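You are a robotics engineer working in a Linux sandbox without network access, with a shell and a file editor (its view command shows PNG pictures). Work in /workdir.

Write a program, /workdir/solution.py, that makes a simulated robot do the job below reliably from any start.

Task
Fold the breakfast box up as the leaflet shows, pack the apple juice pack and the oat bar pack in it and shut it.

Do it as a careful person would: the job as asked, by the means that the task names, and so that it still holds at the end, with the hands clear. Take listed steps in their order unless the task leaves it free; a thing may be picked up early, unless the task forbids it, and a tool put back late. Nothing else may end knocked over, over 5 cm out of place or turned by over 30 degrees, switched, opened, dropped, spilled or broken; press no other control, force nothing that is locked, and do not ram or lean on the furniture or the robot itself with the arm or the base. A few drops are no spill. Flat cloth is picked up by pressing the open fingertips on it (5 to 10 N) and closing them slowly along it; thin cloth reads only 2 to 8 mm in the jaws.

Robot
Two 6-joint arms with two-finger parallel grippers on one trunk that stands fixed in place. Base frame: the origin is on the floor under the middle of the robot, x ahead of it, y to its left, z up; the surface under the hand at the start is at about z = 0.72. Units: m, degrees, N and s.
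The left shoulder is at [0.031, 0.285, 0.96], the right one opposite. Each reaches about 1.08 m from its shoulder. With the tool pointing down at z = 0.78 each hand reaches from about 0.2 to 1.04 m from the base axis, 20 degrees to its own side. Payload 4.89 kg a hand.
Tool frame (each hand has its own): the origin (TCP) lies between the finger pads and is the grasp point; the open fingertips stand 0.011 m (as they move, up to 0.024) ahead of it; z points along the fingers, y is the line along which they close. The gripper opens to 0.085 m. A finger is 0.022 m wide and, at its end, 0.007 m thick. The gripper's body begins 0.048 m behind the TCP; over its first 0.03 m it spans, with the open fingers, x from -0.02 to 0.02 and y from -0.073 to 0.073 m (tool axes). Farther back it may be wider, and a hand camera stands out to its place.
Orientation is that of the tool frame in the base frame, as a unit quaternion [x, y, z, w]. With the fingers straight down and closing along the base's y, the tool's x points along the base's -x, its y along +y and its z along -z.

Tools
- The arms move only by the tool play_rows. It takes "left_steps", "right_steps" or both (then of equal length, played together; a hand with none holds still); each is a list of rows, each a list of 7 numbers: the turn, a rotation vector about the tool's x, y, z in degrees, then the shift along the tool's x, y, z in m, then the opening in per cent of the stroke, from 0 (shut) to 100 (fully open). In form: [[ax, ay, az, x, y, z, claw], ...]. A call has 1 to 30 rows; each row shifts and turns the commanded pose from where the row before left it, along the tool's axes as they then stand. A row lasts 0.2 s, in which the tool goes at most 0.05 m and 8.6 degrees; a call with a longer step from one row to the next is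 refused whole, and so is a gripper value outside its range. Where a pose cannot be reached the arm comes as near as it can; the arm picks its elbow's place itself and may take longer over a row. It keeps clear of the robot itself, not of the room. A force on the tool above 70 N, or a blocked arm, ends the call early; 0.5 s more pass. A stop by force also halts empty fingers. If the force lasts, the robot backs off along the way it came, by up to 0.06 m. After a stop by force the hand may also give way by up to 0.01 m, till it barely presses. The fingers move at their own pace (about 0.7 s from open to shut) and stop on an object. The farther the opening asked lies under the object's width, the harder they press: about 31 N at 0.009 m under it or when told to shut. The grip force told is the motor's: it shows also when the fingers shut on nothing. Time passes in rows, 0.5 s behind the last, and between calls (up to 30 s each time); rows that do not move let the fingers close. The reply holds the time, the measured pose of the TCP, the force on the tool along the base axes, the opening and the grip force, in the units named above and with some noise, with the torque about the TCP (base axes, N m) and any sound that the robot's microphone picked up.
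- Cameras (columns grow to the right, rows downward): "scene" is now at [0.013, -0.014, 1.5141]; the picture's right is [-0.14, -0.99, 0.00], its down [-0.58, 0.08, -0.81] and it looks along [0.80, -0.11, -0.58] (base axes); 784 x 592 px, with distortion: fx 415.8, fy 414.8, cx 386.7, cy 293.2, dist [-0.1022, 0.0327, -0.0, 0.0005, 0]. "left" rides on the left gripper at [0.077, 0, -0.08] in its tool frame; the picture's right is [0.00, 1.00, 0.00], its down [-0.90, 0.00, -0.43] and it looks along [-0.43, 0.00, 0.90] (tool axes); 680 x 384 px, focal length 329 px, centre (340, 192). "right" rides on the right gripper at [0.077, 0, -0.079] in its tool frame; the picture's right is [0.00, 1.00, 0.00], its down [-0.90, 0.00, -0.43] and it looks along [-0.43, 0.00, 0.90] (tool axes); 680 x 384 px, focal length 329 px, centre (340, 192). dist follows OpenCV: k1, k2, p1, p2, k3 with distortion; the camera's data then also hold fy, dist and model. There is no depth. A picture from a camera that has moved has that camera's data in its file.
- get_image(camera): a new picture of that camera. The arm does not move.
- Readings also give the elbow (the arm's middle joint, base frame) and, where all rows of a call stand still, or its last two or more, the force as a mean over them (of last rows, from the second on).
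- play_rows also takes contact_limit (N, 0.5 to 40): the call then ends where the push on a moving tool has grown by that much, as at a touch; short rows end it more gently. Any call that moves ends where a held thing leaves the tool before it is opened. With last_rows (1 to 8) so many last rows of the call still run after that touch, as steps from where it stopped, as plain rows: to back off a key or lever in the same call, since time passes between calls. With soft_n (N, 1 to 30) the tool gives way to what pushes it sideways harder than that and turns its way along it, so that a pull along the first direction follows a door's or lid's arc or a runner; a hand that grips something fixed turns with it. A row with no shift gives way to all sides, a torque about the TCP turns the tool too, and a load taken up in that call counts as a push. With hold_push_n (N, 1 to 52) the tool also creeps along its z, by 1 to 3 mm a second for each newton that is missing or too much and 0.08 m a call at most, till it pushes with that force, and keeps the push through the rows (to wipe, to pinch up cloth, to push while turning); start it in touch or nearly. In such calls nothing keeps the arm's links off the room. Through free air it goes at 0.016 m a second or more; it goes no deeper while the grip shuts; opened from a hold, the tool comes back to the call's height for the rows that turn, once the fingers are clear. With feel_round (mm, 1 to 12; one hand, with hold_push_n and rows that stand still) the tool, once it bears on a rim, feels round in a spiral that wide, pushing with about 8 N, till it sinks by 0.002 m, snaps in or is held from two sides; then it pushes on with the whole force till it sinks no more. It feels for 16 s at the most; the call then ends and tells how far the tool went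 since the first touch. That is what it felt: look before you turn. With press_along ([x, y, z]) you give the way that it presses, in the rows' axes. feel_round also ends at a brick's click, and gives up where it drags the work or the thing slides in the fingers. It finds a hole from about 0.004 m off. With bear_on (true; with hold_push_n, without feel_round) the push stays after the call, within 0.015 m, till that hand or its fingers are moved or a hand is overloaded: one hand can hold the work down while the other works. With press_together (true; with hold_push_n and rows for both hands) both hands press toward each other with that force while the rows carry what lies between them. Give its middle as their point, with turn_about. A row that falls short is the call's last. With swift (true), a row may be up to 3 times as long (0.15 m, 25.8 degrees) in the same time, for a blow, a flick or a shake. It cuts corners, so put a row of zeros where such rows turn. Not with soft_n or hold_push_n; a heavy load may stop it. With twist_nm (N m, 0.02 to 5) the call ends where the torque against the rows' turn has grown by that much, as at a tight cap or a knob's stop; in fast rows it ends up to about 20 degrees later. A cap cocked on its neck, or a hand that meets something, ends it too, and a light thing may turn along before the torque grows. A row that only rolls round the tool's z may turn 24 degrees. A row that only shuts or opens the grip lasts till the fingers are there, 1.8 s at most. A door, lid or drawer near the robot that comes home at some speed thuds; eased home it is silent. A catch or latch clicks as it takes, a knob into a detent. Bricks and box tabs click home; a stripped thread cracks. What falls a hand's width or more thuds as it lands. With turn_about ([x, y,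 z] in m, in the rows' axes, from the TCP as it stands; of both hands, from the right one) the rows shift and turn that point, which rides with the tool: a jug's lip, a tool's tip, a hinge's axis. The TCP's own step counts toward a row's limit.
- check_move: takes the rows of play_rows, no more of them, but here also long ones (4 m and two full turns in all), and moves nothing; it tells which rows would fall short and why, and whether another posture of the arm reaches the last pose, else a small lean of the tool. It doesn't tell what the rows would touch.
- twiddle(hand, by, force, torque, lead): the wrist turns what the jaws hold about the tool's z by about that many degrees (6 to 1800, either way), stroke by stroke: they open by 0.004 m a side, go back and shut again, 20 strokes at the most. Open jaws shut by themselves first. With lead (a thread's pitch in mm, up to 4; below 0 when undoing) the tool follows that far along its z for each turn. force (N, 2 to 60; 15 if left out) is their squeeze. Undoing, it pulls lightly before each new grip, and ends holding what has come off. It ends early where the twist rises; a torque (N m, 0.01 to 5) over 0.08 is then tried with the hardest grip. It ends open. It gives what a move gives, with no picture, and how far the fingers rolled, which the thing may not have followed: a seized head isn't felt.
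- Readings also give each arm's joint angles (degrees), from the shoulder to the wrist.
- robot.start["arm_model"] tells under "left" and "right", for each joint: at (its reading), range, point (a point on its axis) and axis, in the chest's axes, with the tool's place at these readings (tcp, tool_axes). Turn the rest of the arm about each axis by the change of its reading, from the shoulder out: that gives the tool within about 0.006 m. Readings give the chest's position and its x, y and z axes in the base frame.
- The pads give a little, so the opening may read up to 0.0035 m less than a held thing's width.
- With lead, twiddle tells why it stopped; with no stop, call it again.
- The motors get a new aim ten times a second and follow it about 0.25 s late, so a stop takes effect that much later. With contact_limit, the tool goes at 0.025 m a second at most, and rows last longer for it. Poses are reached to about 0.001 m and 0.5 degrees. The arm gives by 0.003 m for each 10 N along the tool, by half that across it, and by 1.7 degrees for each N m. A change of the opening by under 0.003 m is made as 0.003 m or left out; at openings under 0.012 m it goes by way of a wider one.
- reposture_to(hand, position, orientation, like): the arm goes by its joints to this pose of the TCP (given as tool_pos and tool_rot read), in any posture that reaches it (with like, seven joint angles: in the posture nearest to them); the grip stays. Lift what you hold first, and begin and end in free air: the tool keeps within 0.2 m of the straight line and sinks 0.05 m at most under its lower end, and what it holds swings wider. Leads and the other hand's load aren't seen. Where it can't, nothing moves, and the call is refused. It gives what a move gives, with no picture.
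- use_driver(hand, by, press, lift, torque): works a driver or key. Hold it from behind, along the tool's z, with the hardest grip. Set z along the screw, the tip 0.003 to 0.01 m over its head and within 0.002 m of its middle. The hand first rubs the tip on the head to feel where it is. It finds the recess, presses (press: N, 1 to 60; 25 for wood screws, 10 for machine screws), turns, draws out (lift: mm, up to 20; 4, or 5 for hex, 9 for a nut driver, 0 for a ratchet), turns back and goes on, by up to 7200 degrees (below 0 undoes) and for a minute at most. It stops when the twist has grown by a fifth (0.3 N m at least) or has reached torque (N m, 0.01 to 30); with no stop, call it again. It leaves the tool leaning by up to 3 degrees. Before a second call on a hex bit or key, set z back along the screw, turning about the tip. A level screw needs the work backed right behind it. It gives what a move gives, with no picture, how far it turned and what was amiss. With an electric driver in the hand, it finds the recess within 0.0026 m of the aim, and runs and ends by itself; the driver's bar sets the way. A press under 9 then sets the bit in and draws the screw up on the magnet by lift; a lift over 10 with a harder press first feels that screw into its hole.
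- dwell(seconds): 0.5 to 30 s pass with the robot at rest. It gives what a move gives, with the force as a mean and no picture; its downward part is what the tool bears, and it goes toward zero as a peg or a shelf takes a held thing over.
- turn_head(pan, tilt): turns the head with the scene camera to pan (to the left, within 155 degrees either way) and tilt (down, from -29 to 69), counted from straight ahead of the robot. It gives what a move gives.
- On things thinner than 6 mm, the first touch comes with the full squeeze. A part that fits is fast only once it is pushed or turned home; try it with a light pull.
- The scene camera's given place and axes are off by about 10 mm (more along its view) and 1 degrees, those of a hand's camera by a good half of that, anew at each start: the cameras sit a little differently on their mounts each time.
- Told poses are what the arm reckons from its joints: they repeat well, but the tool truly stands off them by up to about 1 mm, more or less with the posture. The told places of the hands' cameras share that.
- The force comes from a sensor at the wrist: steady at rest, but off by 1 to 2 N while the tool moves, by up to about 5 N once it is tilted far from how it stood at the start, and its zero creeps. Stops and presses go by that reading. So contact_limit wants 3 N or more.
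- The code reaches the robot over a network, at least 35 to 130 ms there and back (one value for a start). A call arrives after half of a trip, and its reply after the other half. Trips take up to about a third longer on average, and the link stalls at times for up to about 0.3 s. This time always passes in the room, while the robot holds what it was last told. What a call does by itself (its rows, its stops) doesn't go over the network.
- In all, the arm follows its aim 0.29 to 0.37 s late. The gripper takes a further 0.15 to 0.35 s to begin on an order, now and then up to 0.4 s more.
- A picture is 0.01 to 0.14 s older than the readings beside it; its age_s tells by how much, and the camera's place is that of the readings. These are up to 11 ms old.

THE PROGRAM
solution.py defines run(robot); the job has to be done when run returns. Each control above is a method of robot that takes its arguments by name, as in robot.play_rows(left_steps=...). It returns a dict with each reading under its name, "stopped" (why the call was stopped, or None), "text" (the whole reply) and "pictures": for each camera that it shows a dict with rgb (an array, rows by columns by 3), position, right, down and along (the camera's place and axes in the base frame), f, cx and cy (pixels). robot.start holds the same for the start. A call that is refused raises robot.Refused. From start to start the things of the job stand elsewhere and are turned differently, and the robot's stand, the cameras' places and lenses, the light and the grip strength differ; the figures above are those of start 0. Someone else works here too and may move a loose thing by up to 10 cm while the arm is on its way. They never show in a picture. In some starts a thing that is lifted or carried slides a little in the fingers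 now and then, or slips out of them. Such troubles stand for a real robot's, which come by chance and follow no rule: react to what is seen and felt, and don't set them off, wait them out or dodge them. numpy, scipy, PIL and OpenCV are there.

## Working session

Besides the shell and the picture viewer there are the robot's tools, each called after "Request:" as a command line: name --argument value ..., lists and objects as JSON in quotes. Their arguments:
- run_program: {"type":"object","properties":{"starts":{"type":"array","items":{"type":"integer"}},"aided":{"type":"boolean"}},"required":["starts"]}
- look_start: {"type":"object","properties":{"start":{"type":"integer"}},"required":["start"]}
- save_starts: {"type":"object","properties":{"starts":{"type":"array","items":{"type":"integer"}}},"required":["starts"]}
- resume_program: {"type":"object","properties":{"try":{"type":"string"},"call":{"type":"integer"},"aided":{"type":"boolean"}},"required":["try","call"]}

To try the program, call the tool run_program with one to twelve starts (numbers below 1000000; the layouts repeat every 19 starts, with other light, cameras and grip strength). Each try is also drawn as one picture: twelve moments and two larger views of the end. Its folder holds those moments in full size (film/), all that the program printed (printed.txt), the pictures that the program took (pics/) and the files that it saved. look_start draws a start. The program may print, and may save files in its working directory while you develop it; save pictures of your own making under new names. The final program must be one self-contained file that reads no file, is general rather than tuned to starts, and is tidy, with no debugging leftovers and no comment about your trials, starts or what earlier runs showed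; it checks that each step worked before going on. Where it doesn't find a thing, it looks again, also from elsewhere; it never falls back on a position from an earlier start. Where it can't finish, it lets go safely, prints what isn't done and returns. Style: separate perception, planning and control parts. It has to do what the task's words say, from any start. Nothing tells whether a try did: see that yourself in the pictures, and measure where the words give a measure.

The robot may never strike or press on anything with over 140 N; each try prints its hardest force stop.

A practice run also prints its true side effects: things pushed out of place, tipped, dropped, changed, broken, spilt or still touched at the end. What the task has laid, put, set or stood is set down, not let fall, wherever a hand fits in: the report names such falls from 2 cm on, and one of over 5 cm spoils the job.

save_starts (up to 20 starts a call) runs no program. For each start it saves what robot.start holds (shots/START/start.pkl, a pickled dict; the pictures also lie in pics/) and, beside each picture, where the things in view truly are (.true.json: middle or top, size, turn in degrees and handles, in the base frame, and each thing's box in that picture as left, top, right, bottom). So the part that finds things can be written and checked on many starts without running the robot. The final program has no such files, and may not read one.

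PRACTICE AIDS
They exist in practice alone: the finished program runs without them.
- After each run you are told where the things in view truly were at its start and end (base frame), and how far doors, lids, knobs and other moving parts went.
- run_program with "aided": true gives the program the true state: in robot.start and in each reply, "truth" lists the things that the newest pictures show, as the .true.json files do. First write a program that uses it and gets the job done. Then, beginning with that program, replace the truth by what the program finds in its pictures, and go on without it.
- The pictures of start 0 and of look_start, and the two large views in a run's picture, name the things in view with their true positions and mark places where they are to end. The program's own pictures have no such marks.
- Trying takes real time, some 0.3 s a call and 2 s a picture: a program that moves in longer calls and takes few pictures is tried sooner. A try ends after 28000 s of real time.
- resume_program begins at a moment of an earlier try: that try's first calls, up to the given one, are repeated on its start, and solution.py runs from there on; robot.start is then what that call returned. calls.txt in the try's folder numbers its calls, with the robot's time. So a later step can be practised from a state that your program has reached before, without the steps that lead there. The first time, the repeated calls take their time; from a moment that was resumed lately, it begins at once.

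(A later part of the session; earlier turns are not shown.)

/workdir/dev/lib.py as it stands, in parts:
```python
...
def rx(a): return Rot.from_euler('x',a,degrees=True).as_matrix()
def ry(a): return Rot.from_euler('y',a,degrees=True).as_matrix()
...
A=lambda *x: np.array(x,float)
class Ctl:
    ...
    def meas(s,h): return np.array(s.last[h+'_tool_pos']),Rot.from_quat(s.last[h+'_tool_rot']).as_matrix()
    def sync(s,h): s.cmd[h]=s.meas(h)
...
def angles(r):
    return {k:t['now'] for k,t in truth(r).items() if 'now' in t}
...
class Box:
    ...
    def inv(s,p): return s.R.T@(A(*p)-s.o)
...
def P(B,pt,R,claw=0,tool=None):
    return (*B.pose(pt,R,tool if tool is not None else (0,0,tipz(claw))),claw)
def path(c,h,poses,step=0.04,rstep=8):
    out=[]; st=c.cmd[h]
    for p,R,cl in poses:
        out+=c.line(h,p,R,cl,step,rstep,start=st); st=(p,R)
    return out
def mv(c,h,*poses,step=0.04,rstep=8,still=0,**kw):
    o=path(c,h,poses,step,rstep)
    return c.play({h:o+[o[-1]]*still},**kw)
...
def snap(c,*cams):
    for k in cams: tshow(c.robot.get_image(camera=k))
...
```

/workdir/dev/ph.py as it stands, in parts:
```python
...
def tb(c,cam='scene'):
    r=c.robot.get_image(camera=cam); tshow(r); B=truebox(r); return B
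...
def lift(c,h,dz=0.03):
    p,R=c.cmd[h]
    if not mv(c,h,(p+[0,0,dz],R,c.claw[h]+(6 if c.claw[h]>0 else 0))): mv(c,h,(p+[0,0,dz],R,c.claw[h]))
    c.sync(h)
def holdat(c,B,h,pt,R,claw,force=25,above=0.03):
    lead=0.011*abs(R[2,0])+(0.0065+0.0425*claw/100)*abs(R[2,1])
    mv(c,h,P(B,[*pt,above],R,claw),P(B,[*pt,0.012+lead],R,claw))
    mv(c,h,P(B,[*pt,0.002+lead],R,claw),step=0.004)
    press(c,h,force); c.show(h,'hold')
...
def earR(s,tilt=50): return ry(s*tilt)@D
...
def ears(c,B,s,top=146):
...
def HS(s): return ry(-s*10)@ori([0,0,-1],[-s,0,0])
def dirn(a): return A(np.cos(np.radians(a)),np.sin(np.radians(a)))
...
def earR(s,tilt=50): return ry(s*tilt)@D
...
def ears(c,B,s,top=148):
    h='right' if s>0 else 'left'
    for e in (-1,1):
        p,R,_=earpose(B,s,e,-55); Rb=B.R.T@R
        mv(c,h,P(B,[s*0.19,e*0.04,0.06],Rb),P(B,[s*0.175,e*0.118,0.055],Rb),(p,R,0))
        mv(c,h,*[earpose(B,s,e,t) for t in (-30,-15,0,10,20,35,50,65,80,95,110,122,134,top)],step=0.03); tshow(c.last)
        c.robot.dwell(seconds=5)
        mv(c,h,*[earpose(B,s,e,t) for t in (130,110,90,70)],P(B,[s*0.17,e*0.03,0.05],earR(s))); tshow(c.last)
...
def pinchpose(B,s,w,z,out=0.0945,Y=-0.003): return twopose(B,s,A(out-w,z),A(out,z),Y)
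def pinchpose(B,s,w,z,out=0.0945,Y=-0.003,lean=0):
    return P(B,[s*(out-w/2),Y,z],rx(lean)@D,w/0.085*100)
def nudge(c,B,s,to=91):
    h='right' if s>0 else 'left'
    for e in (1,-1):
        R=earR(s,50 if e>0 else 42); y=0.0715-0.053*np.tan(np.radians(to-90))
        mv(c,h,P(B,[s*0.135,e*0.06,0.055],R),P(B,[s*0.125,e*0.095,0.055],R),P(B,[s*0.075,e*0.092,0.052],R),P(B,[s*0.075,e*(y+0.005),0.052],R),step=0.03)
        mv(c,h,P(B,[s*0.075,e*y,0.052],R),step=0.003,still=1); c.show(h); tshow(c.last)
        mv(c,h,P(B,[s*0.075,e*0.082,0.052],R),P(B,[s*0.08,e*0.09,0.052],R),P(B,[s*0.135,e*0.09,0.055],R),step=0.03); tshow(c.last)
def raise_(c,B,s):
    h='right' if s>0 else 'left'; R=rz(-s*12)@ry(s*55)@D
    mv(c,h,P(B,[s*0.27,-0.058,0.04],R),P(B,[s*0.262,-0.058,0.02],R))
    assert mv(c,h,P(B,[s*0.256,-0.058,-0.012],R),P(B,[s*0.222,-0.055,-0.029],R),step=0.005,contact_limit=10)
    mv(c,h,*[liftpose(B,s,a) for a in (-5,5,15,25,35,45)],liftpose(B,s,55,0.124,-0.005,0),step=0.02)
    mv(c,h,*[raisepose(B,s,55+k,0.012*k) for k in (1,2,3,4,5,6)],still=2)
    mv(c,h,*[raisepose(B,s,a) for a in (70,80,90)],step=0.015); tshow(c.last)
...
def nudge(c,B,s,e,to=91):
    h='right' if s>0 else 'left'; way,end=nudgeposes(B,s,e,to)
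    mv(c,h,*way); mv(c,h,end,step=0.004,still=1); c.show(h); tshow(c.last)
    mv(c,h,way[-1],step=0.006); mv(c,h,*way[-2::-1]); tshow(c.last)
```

Request:
resume_program --try "031_start17" --call 78 --aided true

```text
start 17: the program ran to its end; ended at 192 s after 32 calls; force stops 0; side effects: togo is still touched; picture: runs/038_start17/film.png
truly, at the start (base frame, m): breakfast box middle [0.597, 0.054, 0.721], turned -90.0 degrees; apple juice pack middle [0.688, 0.334, 0.736], turned 81.0 degrees; breakfast box inside top [0.601, 0.054, 0.723], turned -90.0 degrees; oat bar pack middle [0.837, -0.156, 0.729], turned 22.0 degrees; green hopper middle [0.64, 0.515, 0.767], turned -83.0 degrees; breakfast box right inner wall middle [0.596, -0.149, 0.721], turned to 0.0 degrees (shut 90.0, open 0.0); breakfast box right wall top middle [0.596, -0.112, 0.721], turned to 0.0 degrees (shut 90.0, open 0.0); hopper lid middle [0.535, 0.5, 0.733], turned -80.0 degrees; breakfast box left inner wall middle [0.598, 0.257, 0.721], turned to 0.0 degrees (shut 90.0, open 0.0); breakfast box right outer wall middle [0.596, -0.074, 0.721], turned to -0.0 degrees (shut 90.0, open 0.0); chute middle [0.63, 0.62, 0.762], turned -85.0 degrees; breakfast box left wall top middle [0.598, 0.22, 0.721], turned to 0.0 degrees (shut 90.0, open 0.0); breakfast box right back ear middle [0.688, -0.063, 0.721], turned to 0.0 degrees (shut 90.0, open 0.0); breakfast box right front ear middle [0.504, -0.062, 0.721], turned to -0.0 degrees (shut 90.0, open 0.0); paddle wheel middle [0.531, 0.603, 0.738], turned 8.0 degrees; breakfast box left outer wall middle [0.598, 0.182, 0.721], turned to -0.0 degrees (shut 90.0, open 0.0)
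truly, at the end (base frame, m): breakfast box middle [0.487, 0.0, 0.721], turned -87.0 degrees; apple juice pack middle [0.688, 0.334, 0.736], turned 81.0 degrees; breakfast box inside top [0.491, 0.001, 0.723], turned -87.0 degrees; oat bar pack middle [0.837, -0.156, 0.729], turned 22.0 degrees; breakfast box right wall top middle [0.492, -0.09, 0.791], turned to 81.5 degrees (shut 90.0, open 0.0); breakfast box back wall middle [0.547, 0.004, 0.756], turned to 87.8 degrees (shut 90.0, open 0.0); breakfast box front wall middle [0.428, -0.003, 0.756], turned to 90.1 degrees (shut 90.0, open 0.0); breakfast box left outer wall middle [0.479, 0.128, 0.721], turned to 0.0 degrees (shut 90.0, open 0.0); breakfast box right inner wall middle [0.491, -0.086, 0.758], turned to 97.9 degrees (shut 90.0, open 0.0); breakfast box right outer wall middle [0.492, -0.093, 0.756], turned to 89.6 degrees (shut 90.0, open 0.0); breakfast box right lid wing middle [0.586, -0.102, 0.838], turned to 0.0 degrees (shut 90.0, open 0.0); breakfast box right front ear middle [0.459, -0.091, 0.755], turned to 89.5 degrees (shut 90.0, open 0.0); breakfast box left back ear middle [0.557, 0.115, 0.754], turned to -39.3 degrees (shut 90.0, open 0.0); breakfast box left front ear middle [0.406, 0.107, 0.755], turned to -36.9 degrees (shut 90.0, open 0.0); breakfast box left wall top middle [0.477, 0.166, 0.722], turned to 0.1 degrees (shut 90.0, open 0.0); breakfast box lid middle [0.58, 0.006, 0.838], turned to -31.6 degrees (shut 90.0, open 0.0)
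truly, parts that move: breakfast box right inner wall turns from 90 (shut) to 0 (open) degrees: 0 at the start, 0 to 109.2 on the way, 97.9 at the end; breakfast box right wall top turns from 90 (shut) to 0 (open) degrees: 0 at the start, 0 to 98.6 on the way, 81.5 at the end; breakfast box left inner wall turns from 90 (shut) to 0 (open) degrees: 0 at the start, 0 to 0 on the way, 0 at the end; breakfast box right outer wall turns from 90 (shut) to 0 (open) degrees: -0 at the start, -0 to 90.3 on the way, 89.6 at the end; breakfast box left wall top turns from 90 (shut) to 0 (open) degrees: 0 at the start, 0 to 0.1 on the way, 0.1 at the end; breakfast box right back ear turns from 90 (shut) to 0 (open) degrees: 0 at the start, 0 to 89.9 on the way, 89.5 at the end; breakfast box right front ear turns from 90 (shut) to 0 (open) degrees: -0 at the start, -0 to 89.9 on the way, 89.5 at the end; breakfast box left outer wall turns from 90 (shut) to 0 (open) degrees: -0 at the start, -0 to -0 on the way, 0 at the end
   box [0.483, 0.0, 0.721] -89.0 0 bw=82 fw=86 lbe=-39 lfe=-37 rbe=83 rfe=87
 t=140.3 r p=[ 0.5677 -0.0685  0.7911] e=[0.4 0.1 0.5] r=0.3 F=[1.8, 1.2, 0.6] w=0.0
   box [0.483, 0.0, 0.721] -89.0 0 bw=90 fw=86 lbe=-39 lfe=-37 l=-32 rbe=83 rfe=87
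   box [0.483, 0.0, 0.721] -89.0 0 bw=90 fw=86 lbe=-39 lfe=-37 l=-32 rbe=83
 t=148.3 r p=[ 0.4132 -0.0928  0.79  ] e=[-0.8 -0.7  0.4] r=0.2 F=[0.7, 2.0, 1.8] w=0.0
   box [0.483, 0.0, 0.721] -89.0 0 bw=90 fw=90 lbe=-39 lfe=-37 l=-32 rbe=83 rfe=87
   box [0.483, 0.0, 0.721] -89.0 0 bw=90 fw=90 lbe=-39 lfe=-37 l=-32 rbe=83 rfe=87
   box [0.483, 0.0, 0.721] -89.0 0 bw=90 fw=90 lbe=-39 lfe=-37 l=-32 rbe=83 rfe=87
   box [0.483, 0.0, 0.721] -89.0 0 bw=86 fw=90 lbe=-39 lfe=-37 rbe=89 rfe=89 riw=6 row=85 rwt=6
[78.4 -3.1 74.5] [1.9, 1.6, 3.0] 0.064 [90.3, 72.4, 12.7, 89.9, 89.8] 85.4 90.1
  (left tool)
[81.  -3.1 54.2] [1.3, -2.4, 2.5] 0.0275 [90.3, 98.6, 55.8, 89.9, 89.9] 85.9 90.1
[83.3 -3.2 54.1] [0.7, -1.0, 5.2] 0.0232 [90.3, 98.4, 61.9, 89.9, 89.8] 85.9 90.1
[84.6 -3.2 54.4] [1.8, 4.8, 2.3] 0.022 [89.2, 96.8, 65.4, 89.4, 89.5] 85.9 90.1
[86.8 -3.2 55. ] [2.7, 7.2, 1.7] 0.0187 [89.1, 85.9, 80.4, 89.4, 89.5] 85.9 90.1
[87.3 -3.2 55.1] [-2.1, 5.3, 11.8] 0.018 [89.1, 82.5, 85.4, 89.4, 89.5] 85.9 90.1
[87.2 -3.2 55.1] [-1.8, 1.6, 23.0] 0.0173 [89.1, 81.0, 87.7, 89.4, 89.5] 85.9 90.1
  (left tool)
[89.8  1.6 44.8] [-11.0, -5.3, 10.9] 0.0095 [90.2, 70.9, 109.2, 89.7, 89.7] 85.9 90.1
[89.7  1.5 44.4] [-14.1, -5.1, 25.3] 0.0095 [90.2, 71.5, 108.6, 89.8, 89.8] 85.9 90.1
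[89.6  1.5 43.6] [-14.2, -5.2, 31.5] 0.01 [90.3, 77.1, 103.1, 89.8, 89.8] 85.9 90.1
  SOUND heard click, click
[89.7  1.9 42.2] [-14.3, -5.7, 32.9] 0.01 [90.3, 80.3, 100.0, 89.9, 89.8] 86.1 90.1
[89.6  2.7 40.5] [-13.4, -5.3, 33.4] 0.01 [90.3, 81.2, 99.2, 89.9, 89.8] 86.4 90.1
[89.5  5.4 36.9] [-0.3, 0.2, 0.7] 0.0255 [89.6, 81.5, 97.9, 89.5, 89.5] 87.8 90.1
   box [0.487, 0.0, 0.721] -87.0 0 bw=88 fw=90 lbe=-39 lfe=-37 rbe=90 rfe=90 riw=98 row=90 rwt=82
```

```bash
cd /workdir; cat runs/038_start17/calls.txt | tail -34 | head -22 | tr '\n' ';'; cat >> dev/ph.py <<'E'
def twopose(B,s,up,lo,Y=-0.005,lean=0):
    v=up-lo; w=np.linalg.norm(v); tilt=np.degrees(np.arctan2(v[1],-v[0])); m=(up+lo)/2; claw=float(np.clip(w/0.085*100,0,100))
    return P(B,[s*m[0],Y,m[1]+0.011*np.sin(np.radians(lean))],ry(s*tilt)@rx(lean)@D,claw)
def rollpose(B,s,be,out=0.0945):
    r=np.interp(be,[100,150],[0.048,0.056]); lean=np.interp(be,[115,150],[0,24]); Y=np.interp(be,[115,150],[-0.003,0.015])
    h2=A(0.0932,0.0706)+0.0068*dirn(90+min(be*0.8,95)); up=h2+r*dirn(90+be)-0.0015*dirn(180+be)
    if be<45: return twopose(B,s,up,up-0.072*dirn(180-58),Y)
    lo=A(out,np.interp(be,[45,70,90,120,145],[0.05,0.045,0.042,0.034,0.023]))
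    if be>145: lo[1]=up[1]
    return twopose(B,s,up,lo,Y,lean)
def shw(c,B,h):
    a=angles(c.last); print((B.inv(c.meas(h)[0])*1000).round(1),c.last[h+'_wrist_force'],c.last[h+'_width'],c.last[h+'_gripper_force'],[a.get(h+' '+k) for k in ('outer wall','wall top','inner wall','back ear','front ear')],a.get('back wall'),a.get('front wall'))
def roll(c,B,s):
    h='right' if s>0 else 'left'
    mv(c,h,*[rollpose(B,s,b) for b in (10,20,30,45,52,60,68,76,84,92,100,108,114,120,126,132,138,144,150,155)],step=0.01,rstep=5); shw(c,B,h)
    pp=lambda w,z:pinchpose(B,s,w,z,Y=0.015,lean=24)
    mv(c,h,pp(0.029,0.0225),pp(0.025,0.023),pp(0.021,0.0235),pp(0.017,0.0245),pp(0.0135,0.0255),step=0.002,still=2); shw(c,B,h)
    mv(c,h,pp(0.010,0.0255),still=2); shw(c,B,h)
    c.last=c.robot.play_rows(**{h+'_steps':[[0]*6+[c.claw[h]]]*8},hold_push_n=42,press_along=list(c.cmd[h][1].T@A(0,0,-1))); c.sync(h); shw(c,B,h); print(c.last.get('heard'))
    p,R=c.cmd[h]
    mv(c,h,(p,R,30),still=3); shw(c,B,h)
    mv(c,h,(p+[0,0,0.1],R,30)); snap(c,'scene')
E
cat > solution.py <<'E'
import sys,os,time,pickle
sys.path.insert(0,'/workdir/dev')
from ph import *
def run(robot):
    c=Ctl(robot); c.claw['left']=25; B=tb(c); h='right'; s=1
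    roll(c,B,s)
E
```

```text
77 135.1 s play_rows;78 135.3 s get_image;79 135.4 s get_image;80 138.6 s play_rows;81 140.3 s play_rows;82 141.7 s play_rows;83 144.4 s play_rows;84 146.8 s play_rows;85 148.3 s play_rows;86 149.4 s play_rows;87 150.9 s play_rows;88 151.0 s get_image;89 152.8 s play_rows;90 156.5 s play_rows;91 160.0 s play_rows;92 162.3 s play_rows;93 164.2 s play_rows;94 167.4 s play_rows;95 170.4 s play_rows;96 171.3 s play_rows;97 173.3 s play_rows;98 175.4 s play_rows;
```

Request:
resume_program --try "038_start17" --call 93 --aided true

```text
start 17: the program ran to its end; ended at 180 s after 8 calls; force stops 0; side effects: togo is still touched; picture: runs/039_start17/film.png
truly, at the start (base frame, m): breakfast box middle [0.597, 0.054, 0.721], turned -90.0 degrees; apple juice pack middle [0.688, 0.334, 0.736], turned 81.0 degrees; breakfast box inside top [0.601, 0.054, 0.723], turned -90.0 degrees; oat bar pack middle [0.837, -0.156, 0.729], turned 22.0 degrees; green hopper middle [0.64, 0.515, 0.767], turned -83.0 degrees; breakfast box right inner wall middle [0.596, -0.149, 0.721], turned to 0.0 degrees (shut 90.0, open 0.0); breakfast box right wall top middle [0.596, -0.112, 0.721], turned to 0.0 degrees (shut 90.0, open 0.0); hopper lid middle [0.535, 0.5, 0.733], turned -80.0 degrees; breakfast box left inner wall middle [0.598, 0.257, 0.721], turned to 0.0 degrees (shut 90.0, open 0.0); breakfast box right outer wall middle [0.596, -0.074, 0.721], turned to -0.0 degrees (shut 90.0, open 0.0); chute middle [0.63, 0.62, 0.762], turned -85.0 degrees; breakfast box left wall top middle [0.598, 0.22, 0.721], turned to 0.0 degrees (shut 90.0, open 0.0); breakfast box right back ear middle [0.688, -0.063, 0.721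], turned to 0.0 degrees (shut 90.0, open 0.0); breakfast box right front ear middle [0.504, -0.062, 0.721], turned to -0.0 degrees (shut 90.0, open 0.0); paddle wheel middle [0.531, 0.603, 0.738], turned 8.0 degrees; breakfast box left outer wall middle [0.598, 0.182, 0.721], turned to -0.0 degrees (shut 90.0, open 0.0)
truly, at the end (base frame, m): breakfast box middle [0.483, 0.0, 0.721], turned -88.0 degrees; apple juice pack middle [0.688, 0.334, 0.736], turned 81.0 degrees; breakfast box inside top [0.487, 0.0, 0.723], turned -88.0 degrees; oat bar pack middle [0.837, -0.156, 0.729], turned 22.0 degrees; breakfast box right wall top middle [0.486, -0.09, 0.791], turned to 77.8 degrees (shut 90.0, open 0.0); breakfast box back wall middle [0.545, 0.002, 0.756], turned to 85.8 degrees (shut 90.0, open 0.0); breakfast box front wall middle [0.424, -0.001, 0.756], turned to 90.1 degrees (shut 90.0, open 0.0); breakfast box left outer wall middle [0.48, 0.128, 0.722], turned to 0.0 degrees (shut 90.0, open 0.0); breakfast box right lid wing middle [0.584, -0.105, 0.837], turned to 0.0 degrees (shut 90.0, open 0.0); breakfast box left back ear middle [0.558, 0.113, 0.753], turned to -39.3 degrees (shut 90.0, open 0.0); breakfast box left front ear middle [0.406, 0.109, 0.755], turned to -36.9 degrees (shut 90.0, open 0.0); breakfast box right inner wall middle [0.486, -0.086, 0.758], turned to 101.5 degrees (shut 90.0, open 0.0); breakfast box right outer wall middle [0.486, -0.093, 0.756], turned to 89.7 degrees (shut 90.0, open 0.0); breakfast box right front ear middle [0.453, -0.091, 0.755], turned to 89.5 degrees (shut 90.0, open 0.0); breakfast box left wall top middle [0.479, 0.166, 0.722], turned to 0.1 degrees (shut 90.0, open 0.0); breakfast box lid middle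 [0.581, 0.003, 0.837], turned to -31.6 degrees (shut 90.0, open 0.0)
truly, parts that move: breakfast box right inner wall turns from 90 (shut) to 0 (open) degrees: 0 at the start, 0 to 109.6 on the way, 101.5 at the end; breakfast box right wall top turns from 90 (shut) to 0 (open) degrees: 0 at the start, 0 to 98.6 on the way, 77.8 at the end; breakfast box left inner wall turns from 90 (shut) to 0 (open) degrees: 0 at the start, 0 to 0 on the way, 0 at the end; breakfast box right outer wall turns from 90 (shut) to 0 (open) degrees: -0 at the start, -0 to 90.3 on the way, 89.7 at the end; breakfast box left wall top turns from 90 (shut) to 0 (open) degrees: 0 at the start, 0 to 0.1 on the way, 0.1 at the end; breakfast box right back ear turns from 90 (shut) to 0 (open) degrees: 0 at the start, 0 to 90 on the way, 89.5 at the end; breakfast box right front ear turns from 90 (shut) to 0 (open) degrees: -0 at the start, -0 to 90 on the way, 89.5 at the end; breakfast box left outer wall turns from 90 (shut) to 0 (open) degrees: -0 at the start, -0 to -0 on the way, 0 at the end
   box [0.483, 0.0, 0.721] -89.0 0 bw=86 fw=90 lbe=-39 lfe=-37 rbe=89 rfe=89 riw=6 row=85 rwt=6
[77.9  5.8 46.7] [-0.5, -0.2, 3.8] 0.0335 1.7 [90.3, 98.6, 54.3, 90.0, 90.0] 85.8 90.1
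[86.9  5.5 47.5] [0.6, 3.8, 2.8] 0.0168 12.2 [89.3, 75.4, 96.1, 89.5, 89.5] 85.8 90.1
[89.5  5.1 48. ] [1.7, 1.4, 2.5] 0.0105 2.4 [89.9, 69.2, 109.6, 89.6, 89.6] 85.8 90.1
[89.8  4.  40.9] [0.7, -0.6, -0.7] 0.0095 1.6 [89.8, 75.6, 104.3, 89.5, 89.6] 85.8 90.1
None
[89.8  4.9 42.4] [0.5, -0.2, 0.7] 0.0255 0.1 [89.7, 77.5, 101.7, 89.5, 89.5] 85.8 90.1
   box [0.483, 0.0, 0.721] -88.0 0 bw=86 fw=90 lbe=-39 lfe=-37 rbe=90 rfe=90 riw=102 row=90 rwt=78
```

```bash
cd /workdir; cat runs/039_start17/calls.txt | tail -9 | tr '\n' ';'; cat > solution.py <<'E'
import sys,os,time,pickle
sys.path.insert(0,'/workdir/dev')
from ph import *
def run(robot):
    c=Ctl(robot); c.claw['left']=25; B=Box((0.483,0.0003),-88.6); h='right'; s=1
    pp=lambda w,z:pinchpose(B,s,w,z,Y=0.015,lean=24)
    for z in (0.02,0.016,0.012,0.008,0.004,0.0,-0.003):
        mv(c,h,pp(0.010,z),step=0.002); shw(c,B,h)
    mv(c,h,pp(0.010,0.010),step=0.004); shw(c,B,h)
    p,R=c.cmd[h]
    mv(c,h,(p,R,30),still=3); shw(c,B,h)
    mv(c,h,(p+[0,0,0.1],R,30)); snap(c,'scene')
E
```

```text
93 164.2 s play_rows;94 164.3 s get_image;95 169.9 s play_rows;96 173.6 s play_rows;97 175.5 s play_rows;98 176.7 s play_rows;99 178.6 s play_rows;100 179.9 s play_rows;101 180.0 s get_image;
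```

Request:
resume_program --try "039_start17" --call 97 --aided true

```text
start 17: the program ran to its end; ended at 192 s after 12 calls; force stops 0; side effects: togo is still touched; picture: runs/040_start17/film.png
truly, at the start (base frame, m): breakfast box middle [0.597, 0.054, 0.721], turned -90.0 degrees; apple juice pack middle [0.688, 0.334, 0.736], turned 81.0 degrees; breakfast box inside top [0.601, 0.054, 0.723], turned -90.0 degrees; oat bar pack middle [0.837, -0.156, 0.729], turned 22.0 degrees; green hopper middle [0.64, 0.515, 0.767], turned -83.0 degrees; breakfast box right inner wall middle [0.596, -0.149, 0.721], turned to 0.0 degrees (shut 90.0, open 0.0); breakfast box right wall top middle [0.596, -0.112, 0.721], turned to 0.0 degrees (shut 90.0, open 0.0); hopper lid middle [0.535, 0.5, 0.733], turned -80.0 degrees; breakfast box left inner wall middle [0.598, 0.257, 0.721], turned to 0.0 degrees (shut 90.0, open 0.0); breakfast box right outer wall middle [0.596, -0.074, 0.721], turned to -0.0 degrees (shut 90.0, open 0.0); chute middle [0.63, 0.62, 0.762], turned -85.0 degrees; breakfast box left wall top middle [0.598, 0.22, 0.721], turned to 0.0 degrees (shut 90.0, open 0.0); breakfast box right back ear middle [0.688, -0.063, 0.721], turned to 0.0 degrees (shut 90.0, open 0.0); breakfast box right front ear middle [0.504, -0.062, 0.721], turned to -0.0 degrees (shut 90.0, open 0.0); paddle wheel middle [0.531, 0.603, 0.738], turned 8.0 degrees; breakfast box left outer wall middle [0.598, 0.182, 0.721], turned to -0.0 degrees (shut 90.0, open 0.0)
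truly, at the end (base frame, m): breakfast box middle [0.484, 0.0, 0.721], turned -88.0 degrees; apple juice pack middle [0.688, 0.334, 0.736], turned 81.0 degrees; breakfast box inside top [0.488, 0.0, 0.723], turned -88.0 degrees; oat bar pack middle [0.837, -0.156, 0.729], turned 22.0 degrees; breakfast box right wall top middle [0.486, -0.09, 0.792], turned to 69.2 degrees (shut 90.0, open 0.0); breakfast box back wall middle [0.545, 0.002, 0.756], turned to 85.8 degrees (shut 90.0, open 0.0); breakfast box front wall middle [0.425, -0.002, 0.756], turned to 90.1 degrees (shut 90.0, open 0.0); breakfast box left outer wall middle [0.48, 0.128, 0.721], turned to 0.0 degrees (shut 90.0, open 0.0); breakfast box right inner wall middle [0.486, -0.086, 0.759], turned to 109.7 degrees (shut 90.0, open 0.0); breakfast box right outer wall middle [0.486, -0.093, 0.756], turned to 89.9 degrees (shut 90.0, open 0.0); breakfast box right lid wing middle [0.584, -0.105, 0.837], turned to 0.0 degrees (shut 90.0, open 0.0); breakfast box left back ear middle [0.558, 0.113, 0.753], turned to -39.3 degrees (shut 90.0, open 0.0); breakfast box left front ear middle [0.406, 0.109, 0.755], turned to -36.9 degrees (shut 90.0, open 0.0); breakfast box right front ear middle [0.454, -0.091, 0.755], turned to 89.6 degrees (shut 90.0, open 0.0); breakfast box left wall top middle [0.479, 0.166, 0.722], turned to 0.1 degrees (shut 90.0, open 0.0); breakfast box lid middle [0.581, 0.003, 0.837], turned to -31.6 degrees (shut 90.0, open 0.0)
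truly, parts that move: breakfast box right inner wall turns from 90 (shut) to 0 (open) degrees: 0 at the start, 0 to 109.7 on the way, 109.7 at the end; breakfast box right wall top turns from 90 (shut) to 0 (open) degrees: 0 at the start, 0 to 98.6 on the way, 69.2 at the end; breakfast box left inner wall turns from 90 (shut) to 0 (open) degrees: 0 at the start, 0 to 0 on the way, 0 at the end; breakfast box right outer wall turns from 90 (shut) to 0 (open) degrees: -0 at the start, -0 to 90.3 on the way, 89.9 at the end; breakfast box left wall top turns from 90 (shut) to 0 (open) degrees: 0 at the start, 0 to 0.1 on the way, 0.1 at the end; breakfast box right back ear turns from 90 (shut) to 0 (open) degrees: 0 at the start, 0 to 90 on the way, 89.6 at the end; breakfast box right front ear turns from 90 (shut) to 0 (open) degrees: -0 at the start, -0 to 90 on the way, 89.6 at the end; breakfast box left outer wall turns from 90 (shut) to 0 (open) degrees: -0 at the start, -0 to -0 on the way, 0 at the end
[89.8  5.1 41.2] [0.0, 1.1, 4.3] 0.0105 2.9 [89.9, 69.2, 109.6, 89.6, 89.6] 85.8 90.1
[89.7  5.2 38.1] [0.8, 0.1, 4.9] 0.0105 3.4 [89.9, 69.2, 109.6, 89.6, 89.6] 85.8 90.1
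  (left tool)
[89.6  5.2 34.2] [-0.3, -0.3, 4.2] 0.0105 2.6 [89.9, 69.2, 109.7, 89.6, 89.6] 85.8 90.1
[89.5  5.3 33.9] [-2.0, -1.7, 13.6] 0.0105 2.8 [89.9, 69.2, 109.7, 89.6, 89.6] 85.8 90.1
[89.9  5.4 33.6] [-3.3, -2.6, 21.1] 0.0105 3.1 [89.9, 69.3, 109.6, 89.6, 89.6] 85.8 90.1
[89.9  5.4 33.4] [-4.3, -3.7, 31.4] 0.0105 3.6 [89.9, 69.3, 109.6, 89.6, 89.6] 85.8 90.1
[89.9  5.4 33.2] [-4.7, -4.8, 38.7] 0.0105 3.5 [89.9, 69.4, 109.5, 89.6, 89.6] 85.8 90.1
[90.   5.3 33.7] [-1.0, -0.6, 7.7] 0.0105 2.6 [89.9, 69.2, 109.7, 89.6, 89.6] 85.8 90.1
[90.   5.3 34. ] [-1.7, 0.3, 3.5] 0.0253 0.1 [89.9, 69.2, 109.7, 89.6, 89.6] 85.8 90.1
   box [0.484, 0.0, 0.721] -88.0 0 bw=86 fw=90 lbe=-39 lfe=-37 l=-32 rfe=90 riw=110 row=90 rwt=69
```

```bash
cd /workdir; cat > solution.py <<'E'
import sys,os,time,pickle
sys.path.insert(0,'/workdir/dev')
from ph import *
def run(robot):
    c=Ctl(robot); c.claw['left']=25; B=Box((0.483,0.0003),-88.6); h='right'; s=1
    pp=lambda w,z:pinchpose(B,s,w,z,Y=0.015,lean=24)
    def pq(w,z): p,R,_=pp(0.0098,z); return p,R,w/0.085*100
    mv(c,h,pq(0.008,0.0255),still=2); shw(c,B,h)
    for z in (0.02,0.016,0.012,0.008,0.004,0.0,-0.004):
        mv(c,h,pq(0.008,z),step=0.002); shw(c,B,h)
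        if c.last[h+'_wrist_force'][2]>48: break
    c.sync(h); p,R=c.cmd[h]
    mv(c,h,(p,R,17),still=3); shw(c,B,h)
    for z in (0.010,0.004,0.0,-0.003):
        mv(c,h,pq(0.0145,z),step=0.003); shw(c,B,h)
    mv(c,h,pq(0.0145,0.012),step=0.005); shw(c,B,h)
    p,R=c.cmd[h]
    mv(c,h,(p,R,30),still=3); shw(c,B,h)
    mv(c,h,(p+[0,0,0.1],R,30)); snap(c,'scene')
E
```

```text
(no output)
```

Request:
resume_program --try "039_start17" --call 96 --aided true

```text
start 17: the program ran to its end; ended at 199 s after 17 calls; force stops 0; side effects: togo is still touched; picture: runs/041_start17/film.png
truly, at the start (base frame, m): breakfast box middle [0.597, 0.054, 0.721], turned -90.0 degrees; apple juice pack middle [0.688, 0.334, 0.736], turned 81.0 degrees; breakfast box inside top [0.601, 0.054, 0.723], turned -90.0 degrees; oat bar pack middle [0.837, -0.156, 0.729], turned 22.0 degrees; green hopper middle [0.64, 0.515, 0.767], turned -83.0 degrees; breakfast box right inner wall middle [0.596, -0.149, 0.721], turned to 0.0 degrees (shut 90.0, open 0.0); breakfast box right wall top middle [0.596, -0.112, 0.721], turned to 0.0 degrees (shut 90.0, open 0.0); hopper lid middle [0.535, 0.5, 0.733], turned -80.0 degrees; breakfast box left inner wall middle [0.598, 0.257, 0.721], turned to 0.0 degrees (shut 90.0, open 0.0); breakfast box right outer wall middle [0.596, -0.074, 0.721], turned to -0.0 degrees (shut 90.0, open 0.0); chute middle [0.63, 0.62, 0.762], turned -85.0 degrees; breakfast box left wall top middle [0.598, 0.22, 0.721], turned to 0.0 degrees (shut 90.0, open 0.0); breakfast box right back ear middle [0.688, -0.063, 0.721], turned to 0.0 degrees (shut 90.0, open 0.0); breakfast box right front ear middle [0.504, -0.062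, 0.721], turned to -0.0 degrees (shut 90.0, open 0.0); paddle wheel middle [0.531, 0.603, 0.738], turned 8.0 degrees; breakfast box left outer wall middle [0.598, 0.182, 0.721], turned to -0.0 degrees (shut 90.0, open 0.0)
truly, at the end (base frame, m): breakfast box middle [0.484, 0.0, 0.721], turned -88.0 degrees; apple juice pack middle [0.688, 0.334, 0.736], turned 81.0 degrees; breakfast box inside top [0.488, 0.0, 0.723], turned -88.0 degrees; oat bar pack middle [0.837, -0.156, 0.729], turned 22.0 degrees; breakfast box right wall top middle [0.487, -0.09, 0.79], turned to 93.2 degrees (shut 90.0, open 0.0); breakfast box back wall middle [0.544, 0.002, 0.756], turned to 87.9 degrees (shut 90.0, open 0.0); breakfast box front wall middle [0.425, -0.002, 0.756], turned to 90.1 degrees (shut 90.0, open 0.0); breakfast box right inner wall middle [0.486, -0.086, 0.756], turned to 86.2 degrees (shut 90.0, open 0.0); breakfast box right outer wall middle [0.487, -0.093, 0.756], turned to 89.6 degrees (shut 90.0, open 0.0); breakfast box left outer wall middle [0.48, 0.128, 0.721], turned to 0.0 degrees (shut 90.0, open 0.0); breakfast box right lid wing middle [0.58, -0.105, 0.838], turned to 0.0 degrees (shut 90.0, open 0.0); breakfast box right front ear middle [0.454, -0.091, 0.755], turned to 89.5 degrees (shut 90.0, open 0.0); breakfast box left back ear middle [0.557, 0.113, 0.754], turned to -39.2 degrees (shut 90.0, open 0.0); breakfast box left front ear middle [0.406, 0.109, 0.755], turned to -36.9 degrees (shut 90.0, open 0.0); breakfast box left wall top middle [0.479, 0.166, 0.722], turned to 0.1 degrees (shut 90.0, open 0.0); breakfast box lid middle [0.577, 0.003, 0.838], turned to -31.6 degrees (shut 90.0, open 0.0)
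truly, parts that move: breakfast box right inner wall turns from 90 (shut) to 0 (open) degrees: 0 at the start, 0 to 104.1 on the way, 86.2 at the end; breakfast box right wall top turns from 90 (shut) to 0 (open) degrees: 0 at the start, 0 to 98.6 on the way, 93.2 at the end; breakfast box left inner wall turns from 90 (shut) to 0 (open) degrees: 0 at the start, 0 to 0 on the way, 0 at the end; breakfast box right outer wall turns from 90 (shut) to 0 (open) degrees: -0 at the start, -0 to 90.3 on the way, 89.6 at the end; breakfast box left wall top turns from 90 (shut) to 0 (open) degrees: 0 at the start, 0 to 0.1 on the way, 0.1 at the end; breakfast box right back ear turns from 90 (shut) to 0 (open) degrees: 0 at the start, 0 to 90 on the way, 89.5 at the end; breakfast box right front ear turns from 90 (shut) to 0 (open) degrees: -0 at the start, -0 to 90 on the way, 89.5 at the end; breakfast box left outer wall turns from 90 (shut) to 0 (open) degrees: -0 at the start, -0 to -0 on the way, 0 at the end
[90.1  5.1 47.4] [-2.4, 0.1, 1.5] 0.0095 4.0 [89.8, 76.1, 104.1, 89.5, 89.6] 85.8 90.1
  SOUND heard click, click
[90.   5.8 43.3] [0.0, -0.6, 6.3] 0.0095 4.3 [89.8, 80.4, 99.9, 89.6, 89.6] 87.6 90.1
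[90.   6.3 39.4] [-0.2, -0.1, 5.8] 0.0095 3.9 [89.8, 80.6, 99.7, 89.6, 89.6] 87.8 90.1
[89.9  6.  35.4] [1.0, -0.1, 6.1] 0.0095 3.8 [89.8, 80.7, 99.6, 89.6, 89.6] 87.8 90.1
[90.1  6.  33.1] [-1.4, -0.5, 9.6] 0.0095 3.6 [89.8, 80.8, 99.5, 89.5, 89.6] 87.9 90.1
[90.3  6.  32. ] [-2.3, -1.8, 18.6] 0.0095 4.3 [89.8, 85.8, 94.6, 89.5, 89.6] 87.9 90.1
[90.3  6.  31.5] [-3.0, 0.8, 26.9] 0.0095 3.6 [89.6, 89.3, 91.1, 89.5, 89.5] 87.9 90.1
[90.   5.9 31.2] [-3.2, -0.4, 35.0] 0.0095 3.7 [89.7, 93.2, 87.1, 89.5, 89.5] 87.9 90.1
[90.2  5.7 32.2] [0.4, -0.3, 1.2] 0.0145 0.0 [89.6, 92.3, 87.1, 89.5, 89.5] 87.9 90.1
[89.2  5.8 31.2] [-0.6, 0.4, 31.5] 0.014 0.0 [90.1, 93.9, 86.5, 89.7, 89.7] 87.9 90.1
[88.8  5.5 30.7] [-1.7, -1.4, 47.5] 0.014 0.0 [90.3, 94.1, 86.2, 90.0, 90.0] 87.9 90.1
[88.7  5.4 30.6] [-1.7, -2.2, 56.9] 0.014 0.0 [90.3, 94.2, 86.2, 90.0, 90.0] 87.9 90.1
[88.8  5.4 30.6] [-4.6, -0.5, 62.7] 0.014 0.1 [90.3, 94.2, 86.2, 89.9, 89.9] 87.9 90.1
[89.   5.7 31.2] [0.5, -0.4, 28.3] 0.014 0.2 [90.2, 94.2, 86.1, 89.7, 89.7] 87.9 90.1
[89.3  6.4 32.1] [0.1, -0.4, 0.3] 0.0253 0.0 [89.6, 93.2, 86.2, 89.5, 89.5] 87.9 90.1
   box [0.484, 0.0, 0.721] -88.0 0 bw=88 fw=90 lbe=-39 lfe=-37 l=-32 rfe=90 riw=86 row=90 rwt=93
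```

```bash
cd /workdir; tail -3 runs/041_start17/calls.txt; cat >> dev/ph.py <<'E'
def roll(c,B,s):
    h='right' if s>0 else 'left'
    def pp(w,z,cl=None):
        p,R,k=pinchpose(B,s,w,z,Y=0.015,lean=24); return p,R,k if cl is None else cl/0.085*100
    mv(c,h,*[rollpose(B,s,b) for b in (10,20,30,45,52,60,68,76,84,92,100,108,114,120,126,132,138,144,150,155)],step=0.01,rstep=5); shw(c,B,h)
    mv(c,h,pp(0.029,0.0225),pp(0.025,0.023),pp(0.021,0.0235),pp(0.017,0.0245),pp(0.0135,0.0255),step=0.002,still=2); shw(c,B,h)
    mv(c,h,pp(0.0098,0.0255,0.008),still=2); shw(c,B,h)
    mv(c,h,pp(0.0098,-0.002,0.008),step=0.003); shw(c,B,h)
    mv(c,h,pp(0.0098,0.012,0.008),step=0.005); shw(c,B,h)
    p,R=c.cmd[h]
    mv(c,h,(p,R,30),still=3); shw(c,B,h)
    mv(c,h,(p+[0,0,0.1],R,30)); snap(c,'scene')
E
cat > solution.py <<'E'
import sys,os,time,pickle
sys.path.insert(0,'/workdir/dev')
from ph import *
def run(robot):
    c=Ctl(robot); c.claw['left']=25; B=tb(c); s=-1
    lift(c,'left',0.08)
    mv(c,'left',P(B,[-0.2,-0.02,0.13],earR(-1,30),0))
    mv(c,'right',P(B,[0.02,0,0.11],D,60))
    holdat(c,B,'right',(0.02,0),D,60); B=tb(c)
    ears(c,B,s,153); B=tb(c)
    nudge(c,B,s,1); nudge(c,B,s,-1)
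    lift(c,'right'); holdat(c,B,'right',(0.04,0.003),HS(-1),25); B=tb(c)
    raise_(c,B,s); roll(c,B,s)
    lift(c,'right',0.12); snap(c,'scene')
E
```

```text
111 196.4 s play_rows
112 198.6 s play_rows
113 198.7 s get_image
```

Request:
resume_program --try "041_start17" --call 113 --aided true

```text
start 17: the program ran to its end; ended at 300 s after 46 calls; force stops 0; side effects: none; picture: runs/042_start17/film.png
truly, at the start (base frame, m): breakfast box middle [0.597, 0.054, 0.721], turned -90.0 degrees; apple juice pack middle [0.688, 0.334, 0.736], turned 81.0 degrees; breakfast box inside top [0.601, 0.054, 0.723], turned -90.0 degrees; oat bar pack middle [0.837, -0.156, 0.729], turned 22.0 degrees; green hopper middle [0.64, 0.515, 0.767], turned -83.0 degrees; breakfast box right inner wall middle [0.596, -0.149, 0.721], turned to 0.0 degrees (shut 90.0, open 0.0); breakfast box right wall top middle [0.596, -0.112, 0.721], turned to 0.0 degrees (shut 90.0, open 0.0); hopper lid middle [0.535, 0.5, 0.733], turned -80.0 degrees; breakfast box left inner wall middle [0.598, 0.257, 0.721], turned to 0.0 degrees (shut 90.0, open 0.0); breakfast box right outer wall middle [0.596, -0.074, 0.721], turned to -0.0 degrees (shut 90.0, open 0.0); chute middle [0.63, 0.62, 0.762], turned -85.0 degrees; breakfast box left wall top middle [0.598, 0.22, 0.721], turned to 0.0 degrees (shut 90.0, open 0.0); breakfast box right back ear middle [0.688, -0.063, 0.721], turned to 0.0 degrees (shut 90.0, open 0.0); breakfast box right front ear middle [0.504, -0.062, 0.721], turned to -0.0 degrees (shut 90.0, open 0.0); paddle wheel middle [0.531, 0.603, 0.738], turned 8.0 degrees; breakfast box left outer wall middle [0.598, 0.182, 0.721], turned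 to -0.0 degrees (shut 90.0, open 0.0)
truly, at the end (base frame, m): breakfast box middle [0.488, -0.001, 0.721], turned -90.0 degrees; apple juice pack middle [0.688, 0.334, 0.736], turned 81.0 degrees; breakfast box inside top [0.492, -0.001, 0.723], turned -90.0 degrees; breakfast box left wall top middle [0.488, 0.089, 0.791], turned to 90.4 degrees (shut 90.0, open 0.0); breakfast box right wall top middle [0.489, -0.091, 0.79], turned to 93.1 degrees (shut 90.0, open 0.0); breakfast box left inner wall middle [0.488, 0.086, 0.756], turned to 89.0 degrees (shut 90.0, open 0.0); breakfast box left outer wall middle [0.488, 0.093, 0.756], turned to 89.6 degrees (shut 90.0, open 0.0); breakfast box lid middle [0.579, 0.0, 0.839], turned to -31.8 degrees (shut 90.0, open 0.0); breakfast box left back ear middle [0.521, 0.09, 0.755], turned to 89.5 degrees (shut 90.0, open 0.0); breakfast box left front ear middle [0.456, 0.089, 0.754], turned to 89.5 degrees (shut 90.0, open 0.0); breakfast box right inner wall middle [0.489, -0.087, 0.756], turned to 86.3 degrees (shut 90.0, open 0.0); breakfast box right lid wing middle [0.58, -0.108, 0.839], turned to 0.0 degrees (shut 90.0, open 0.0); breakfast box right outer wall middle [0.489, -0.094, 0.756], turned to 89.6 degrees (shut 90.0, open 0.0); breakfast box right back ear middle [0.522, -0.091, 0.755], turned to 89.5 degrees (shut 90.0, open 0.0); breakfast box back wall middle [0.548, 0.0, 0.756], turned to 89.2 degrees (shut 90.0, open 0.0); breakfast box front wall middle [0.43, -0.001, 0.756], turned to 90.9 degrees (shut 90.0, open 0.0)
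truly, parts that move: breakfast box right inner wall turns from 90 (shut) to 0 (open) degrees: 0 at the start, 0 to 104.1 on the way, 86.3 at the end; breakfast box right wall top turns from 90 (shut) to 0 (open) degrees: 0 at the start, 0 to 98.6 on the way, 93.1 at the end; breakfast box left inner wall turns from 90 (shut) to 0 (open) degrees: 0 at the start, 0 to 108.4 on the way, 89 at the end; breakfast box right outer wall turns from 90 (shut) to 0 (open) degrees: -0 at the start, -0 to 90.3 on the way, 89.6 at the end; breakfast box left wall top turns from 90 (shut) to 0 (open) degrees: 0 at the start, 0 to 98.9 on the way, 90.4 at the end; breakfast box right back ear turns from 90 (shut) to 0 (open) degrees: 0 at the start, 0 to 90 on the way, 89.5 at the end; breakfast box right front ear turns from 90 (shut) to 0 (open) degrees: -0 at the start, -0 to 90 on the way, 89.5 at the end; breakfast box left outer wall turns from 90 (shut) to 0 (open) degrees: -0 at the start, -0 to 90.3 on the way, 89.6 at the end
   box [0.484, 0.0, 0.721] -88.0 0 bw=88 fw=90 lbe=-39 lfe=-37 l=-32 rfe=90 riw=86 row=90 rwt=93
hold t=210.2 r p=[ 0.4845 -0.0196  0.7426] e=[0. 0. 0.] r=0.0 F=[-5.2, -0.2, 25.5] w=0.0527
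   box [0.484, 0.0, 0.721] -88.0 0 bw=88 fw=90 lbe=-39 lfe=-37 l=-32 rfe=90 riw=86 row=90 rwt=93
   box [0.484, 0.0, 0.721] -88.0 0 bw=88 fw=90 lbe=-39 lfe=152 l=-32 rfe=90 riw=86 row=90 rwt=93
   box [0.484, 0.0, 0.721] -88.0 0 bw=88 fw=90 lbe=-39 lfe=89 l=-32 rfe=90 riw=86 row=90 rwt=93
   box [0.485, 0.0, 0.721] -89.0 0 bw=89 fw=90 lbe=152 lfe=89 l=-32 rfe=90 riw=86 row=90 rwt=93
   box [0.485, 0.0, 0.721] -89.0 0 bw=89 fw=90 lbe=88 lfe=88 rfe=90 riw=86 row=90 rwt=93
   box [0.485, 0.0, 0.721] -89.0 0 bw=89 fw=90 lbe=88 lfe=88 rfe=90 riw=86 row=90 rwt=93
 t=245.1 l p=[0.5678 0.0707 0.7905] e=[ 1.3 -1.1 -0.1] r=0.4 F=[-0.7, 0.3, 1.4] w=0.0
   box [0.485, 0.0, 0.721] -89.0 0 bw=89 fw=90 lbe=88 lfe=88 l=-32 rfe=90 riw=86 row=90 rwt=93
   box [0.485, 0.0, 0.721] -89.0 0 bw=89 fw=90 lbe=88 lfe=88 rfe=90 riw=86 row=90 rwt=93
 t=253.0 l p=[0.4124 0.0888 0.7895] e=[-0.  -0.5 -0.1] r=0.5 F=[-4.2, -0.6, 0.2] w=0.0
   box [0.485, 0.0, 0.721] -89.0 0 bw=89 fw=91 lbe=88 lfe=88 l=-32 rfe=90 riw=86 row=90 rwt=93
   box [0.485, 0.0, 0.721] -89.0 0 bw=89 fw=91 lbe=88 lfe=88 l=-32 rfe=90 riw=86 row=90 rwt=93
hold t=264.1 r p=[ 0.4905 -0.0439  0.7473] e=[0. 0. 0.] r=0.0 F=[-3.0, 1.0, 22.7] w=0.0225
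   box [0.486, 0.0, 0.721] -89.0 0 bw=89 fw=91 lbe=88 lfe=88 l=-32 rfe=90 riw=86 row=90 rwt=93
   box [0.486, 0.0, 0.721] -89.0 0 bw=89 fw=91 lbe=89 lfe=89 liw=6 low=86 lwt=6 rfe=90 riw=86 row=90 rwt=93
  (left tool)
[-77.6   5.8  45.1] [0.3, -1.6, 0.3] 0.0333 0.8 [90.3, 98.9, 56.2, 89.9, 89.9] 88.9 91.1
[-86.2   4.9  46.8] [0.4, -6.4, -2.4] 0.0147 5.3 [89.5, 72.0, 101.7, 89.5, 89.5] 88.9 91.1
[-89.5   5.1  47.3] [-3.3, -0.6, -1.8] 0.0095 3.2 [89.9, 71.6, 108.4, 89.6, 89.6] 88.9 91.1
  SOUND heard click, click
[-89.2   5.9  31.5] [-3.1, 2.9, 28.3] 0.0095 3.8 [89.7, 91.3, 89.1, 89.5, 89.5] 89.2 91.0
[-89.2   5.7  32.3] [0.5, -0.3, -5.1] 0.0095 4.4 [89.6, 91.4, 88.9, 89.5, 89.5] 89.2 91.0
[-89.3   5.4  32.6] [-0.2, 0.0, -0.6] 0.0253 0.0 [89.6, 90.4, 89.0, 89.5, 89.5] 89.2 90.9
   box [0.488, -0.001, 0.721] -90.0 0 bw=89 fw=91 lbe=90 lfe=90 liw=89 low=90 lwt=90 rfe=90 riw=86 row=90 rwt=93
   box [0.488, -0.001, 0.721] -90.0 0 bw=89 lbe=90 lfe=90 liw=89 low=90 lwt=90 l=-32 rfe=90 riw=86 row=90 rwt=93
```

```bash
cd /workdir; ls runs/042_start17/film; tail -3 runs/042_start17/calls.txt; python - <<'E'
from PIL import Image
import glob
f=sorted(glob.glob('runs/042_start17/film/*.png'))[-2:]
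ims=[Image.open(x).convert('RGB') for x in f]; print([i.size for i in ims])
W=Image.new('RGB',(sum(i.width for i in ims),ims[0].height)); x=0
for i in ims: W.paste(i,(x,0)); x+=i.width
W.save('tmp/a.png')
E
```

```text
00_162s.png
01_174s.png
02_193s.png
03_199s.png
04_210s.png
05_211s.png
06_237s.png
07_240s.png
08_264s.png
09_284s.png
10_300s.png
11_300s.png
157 298.3 s get_image
158 299.6 s play_rows
159 299.8 s get_image
[(640, 400), (640, 400)]
```

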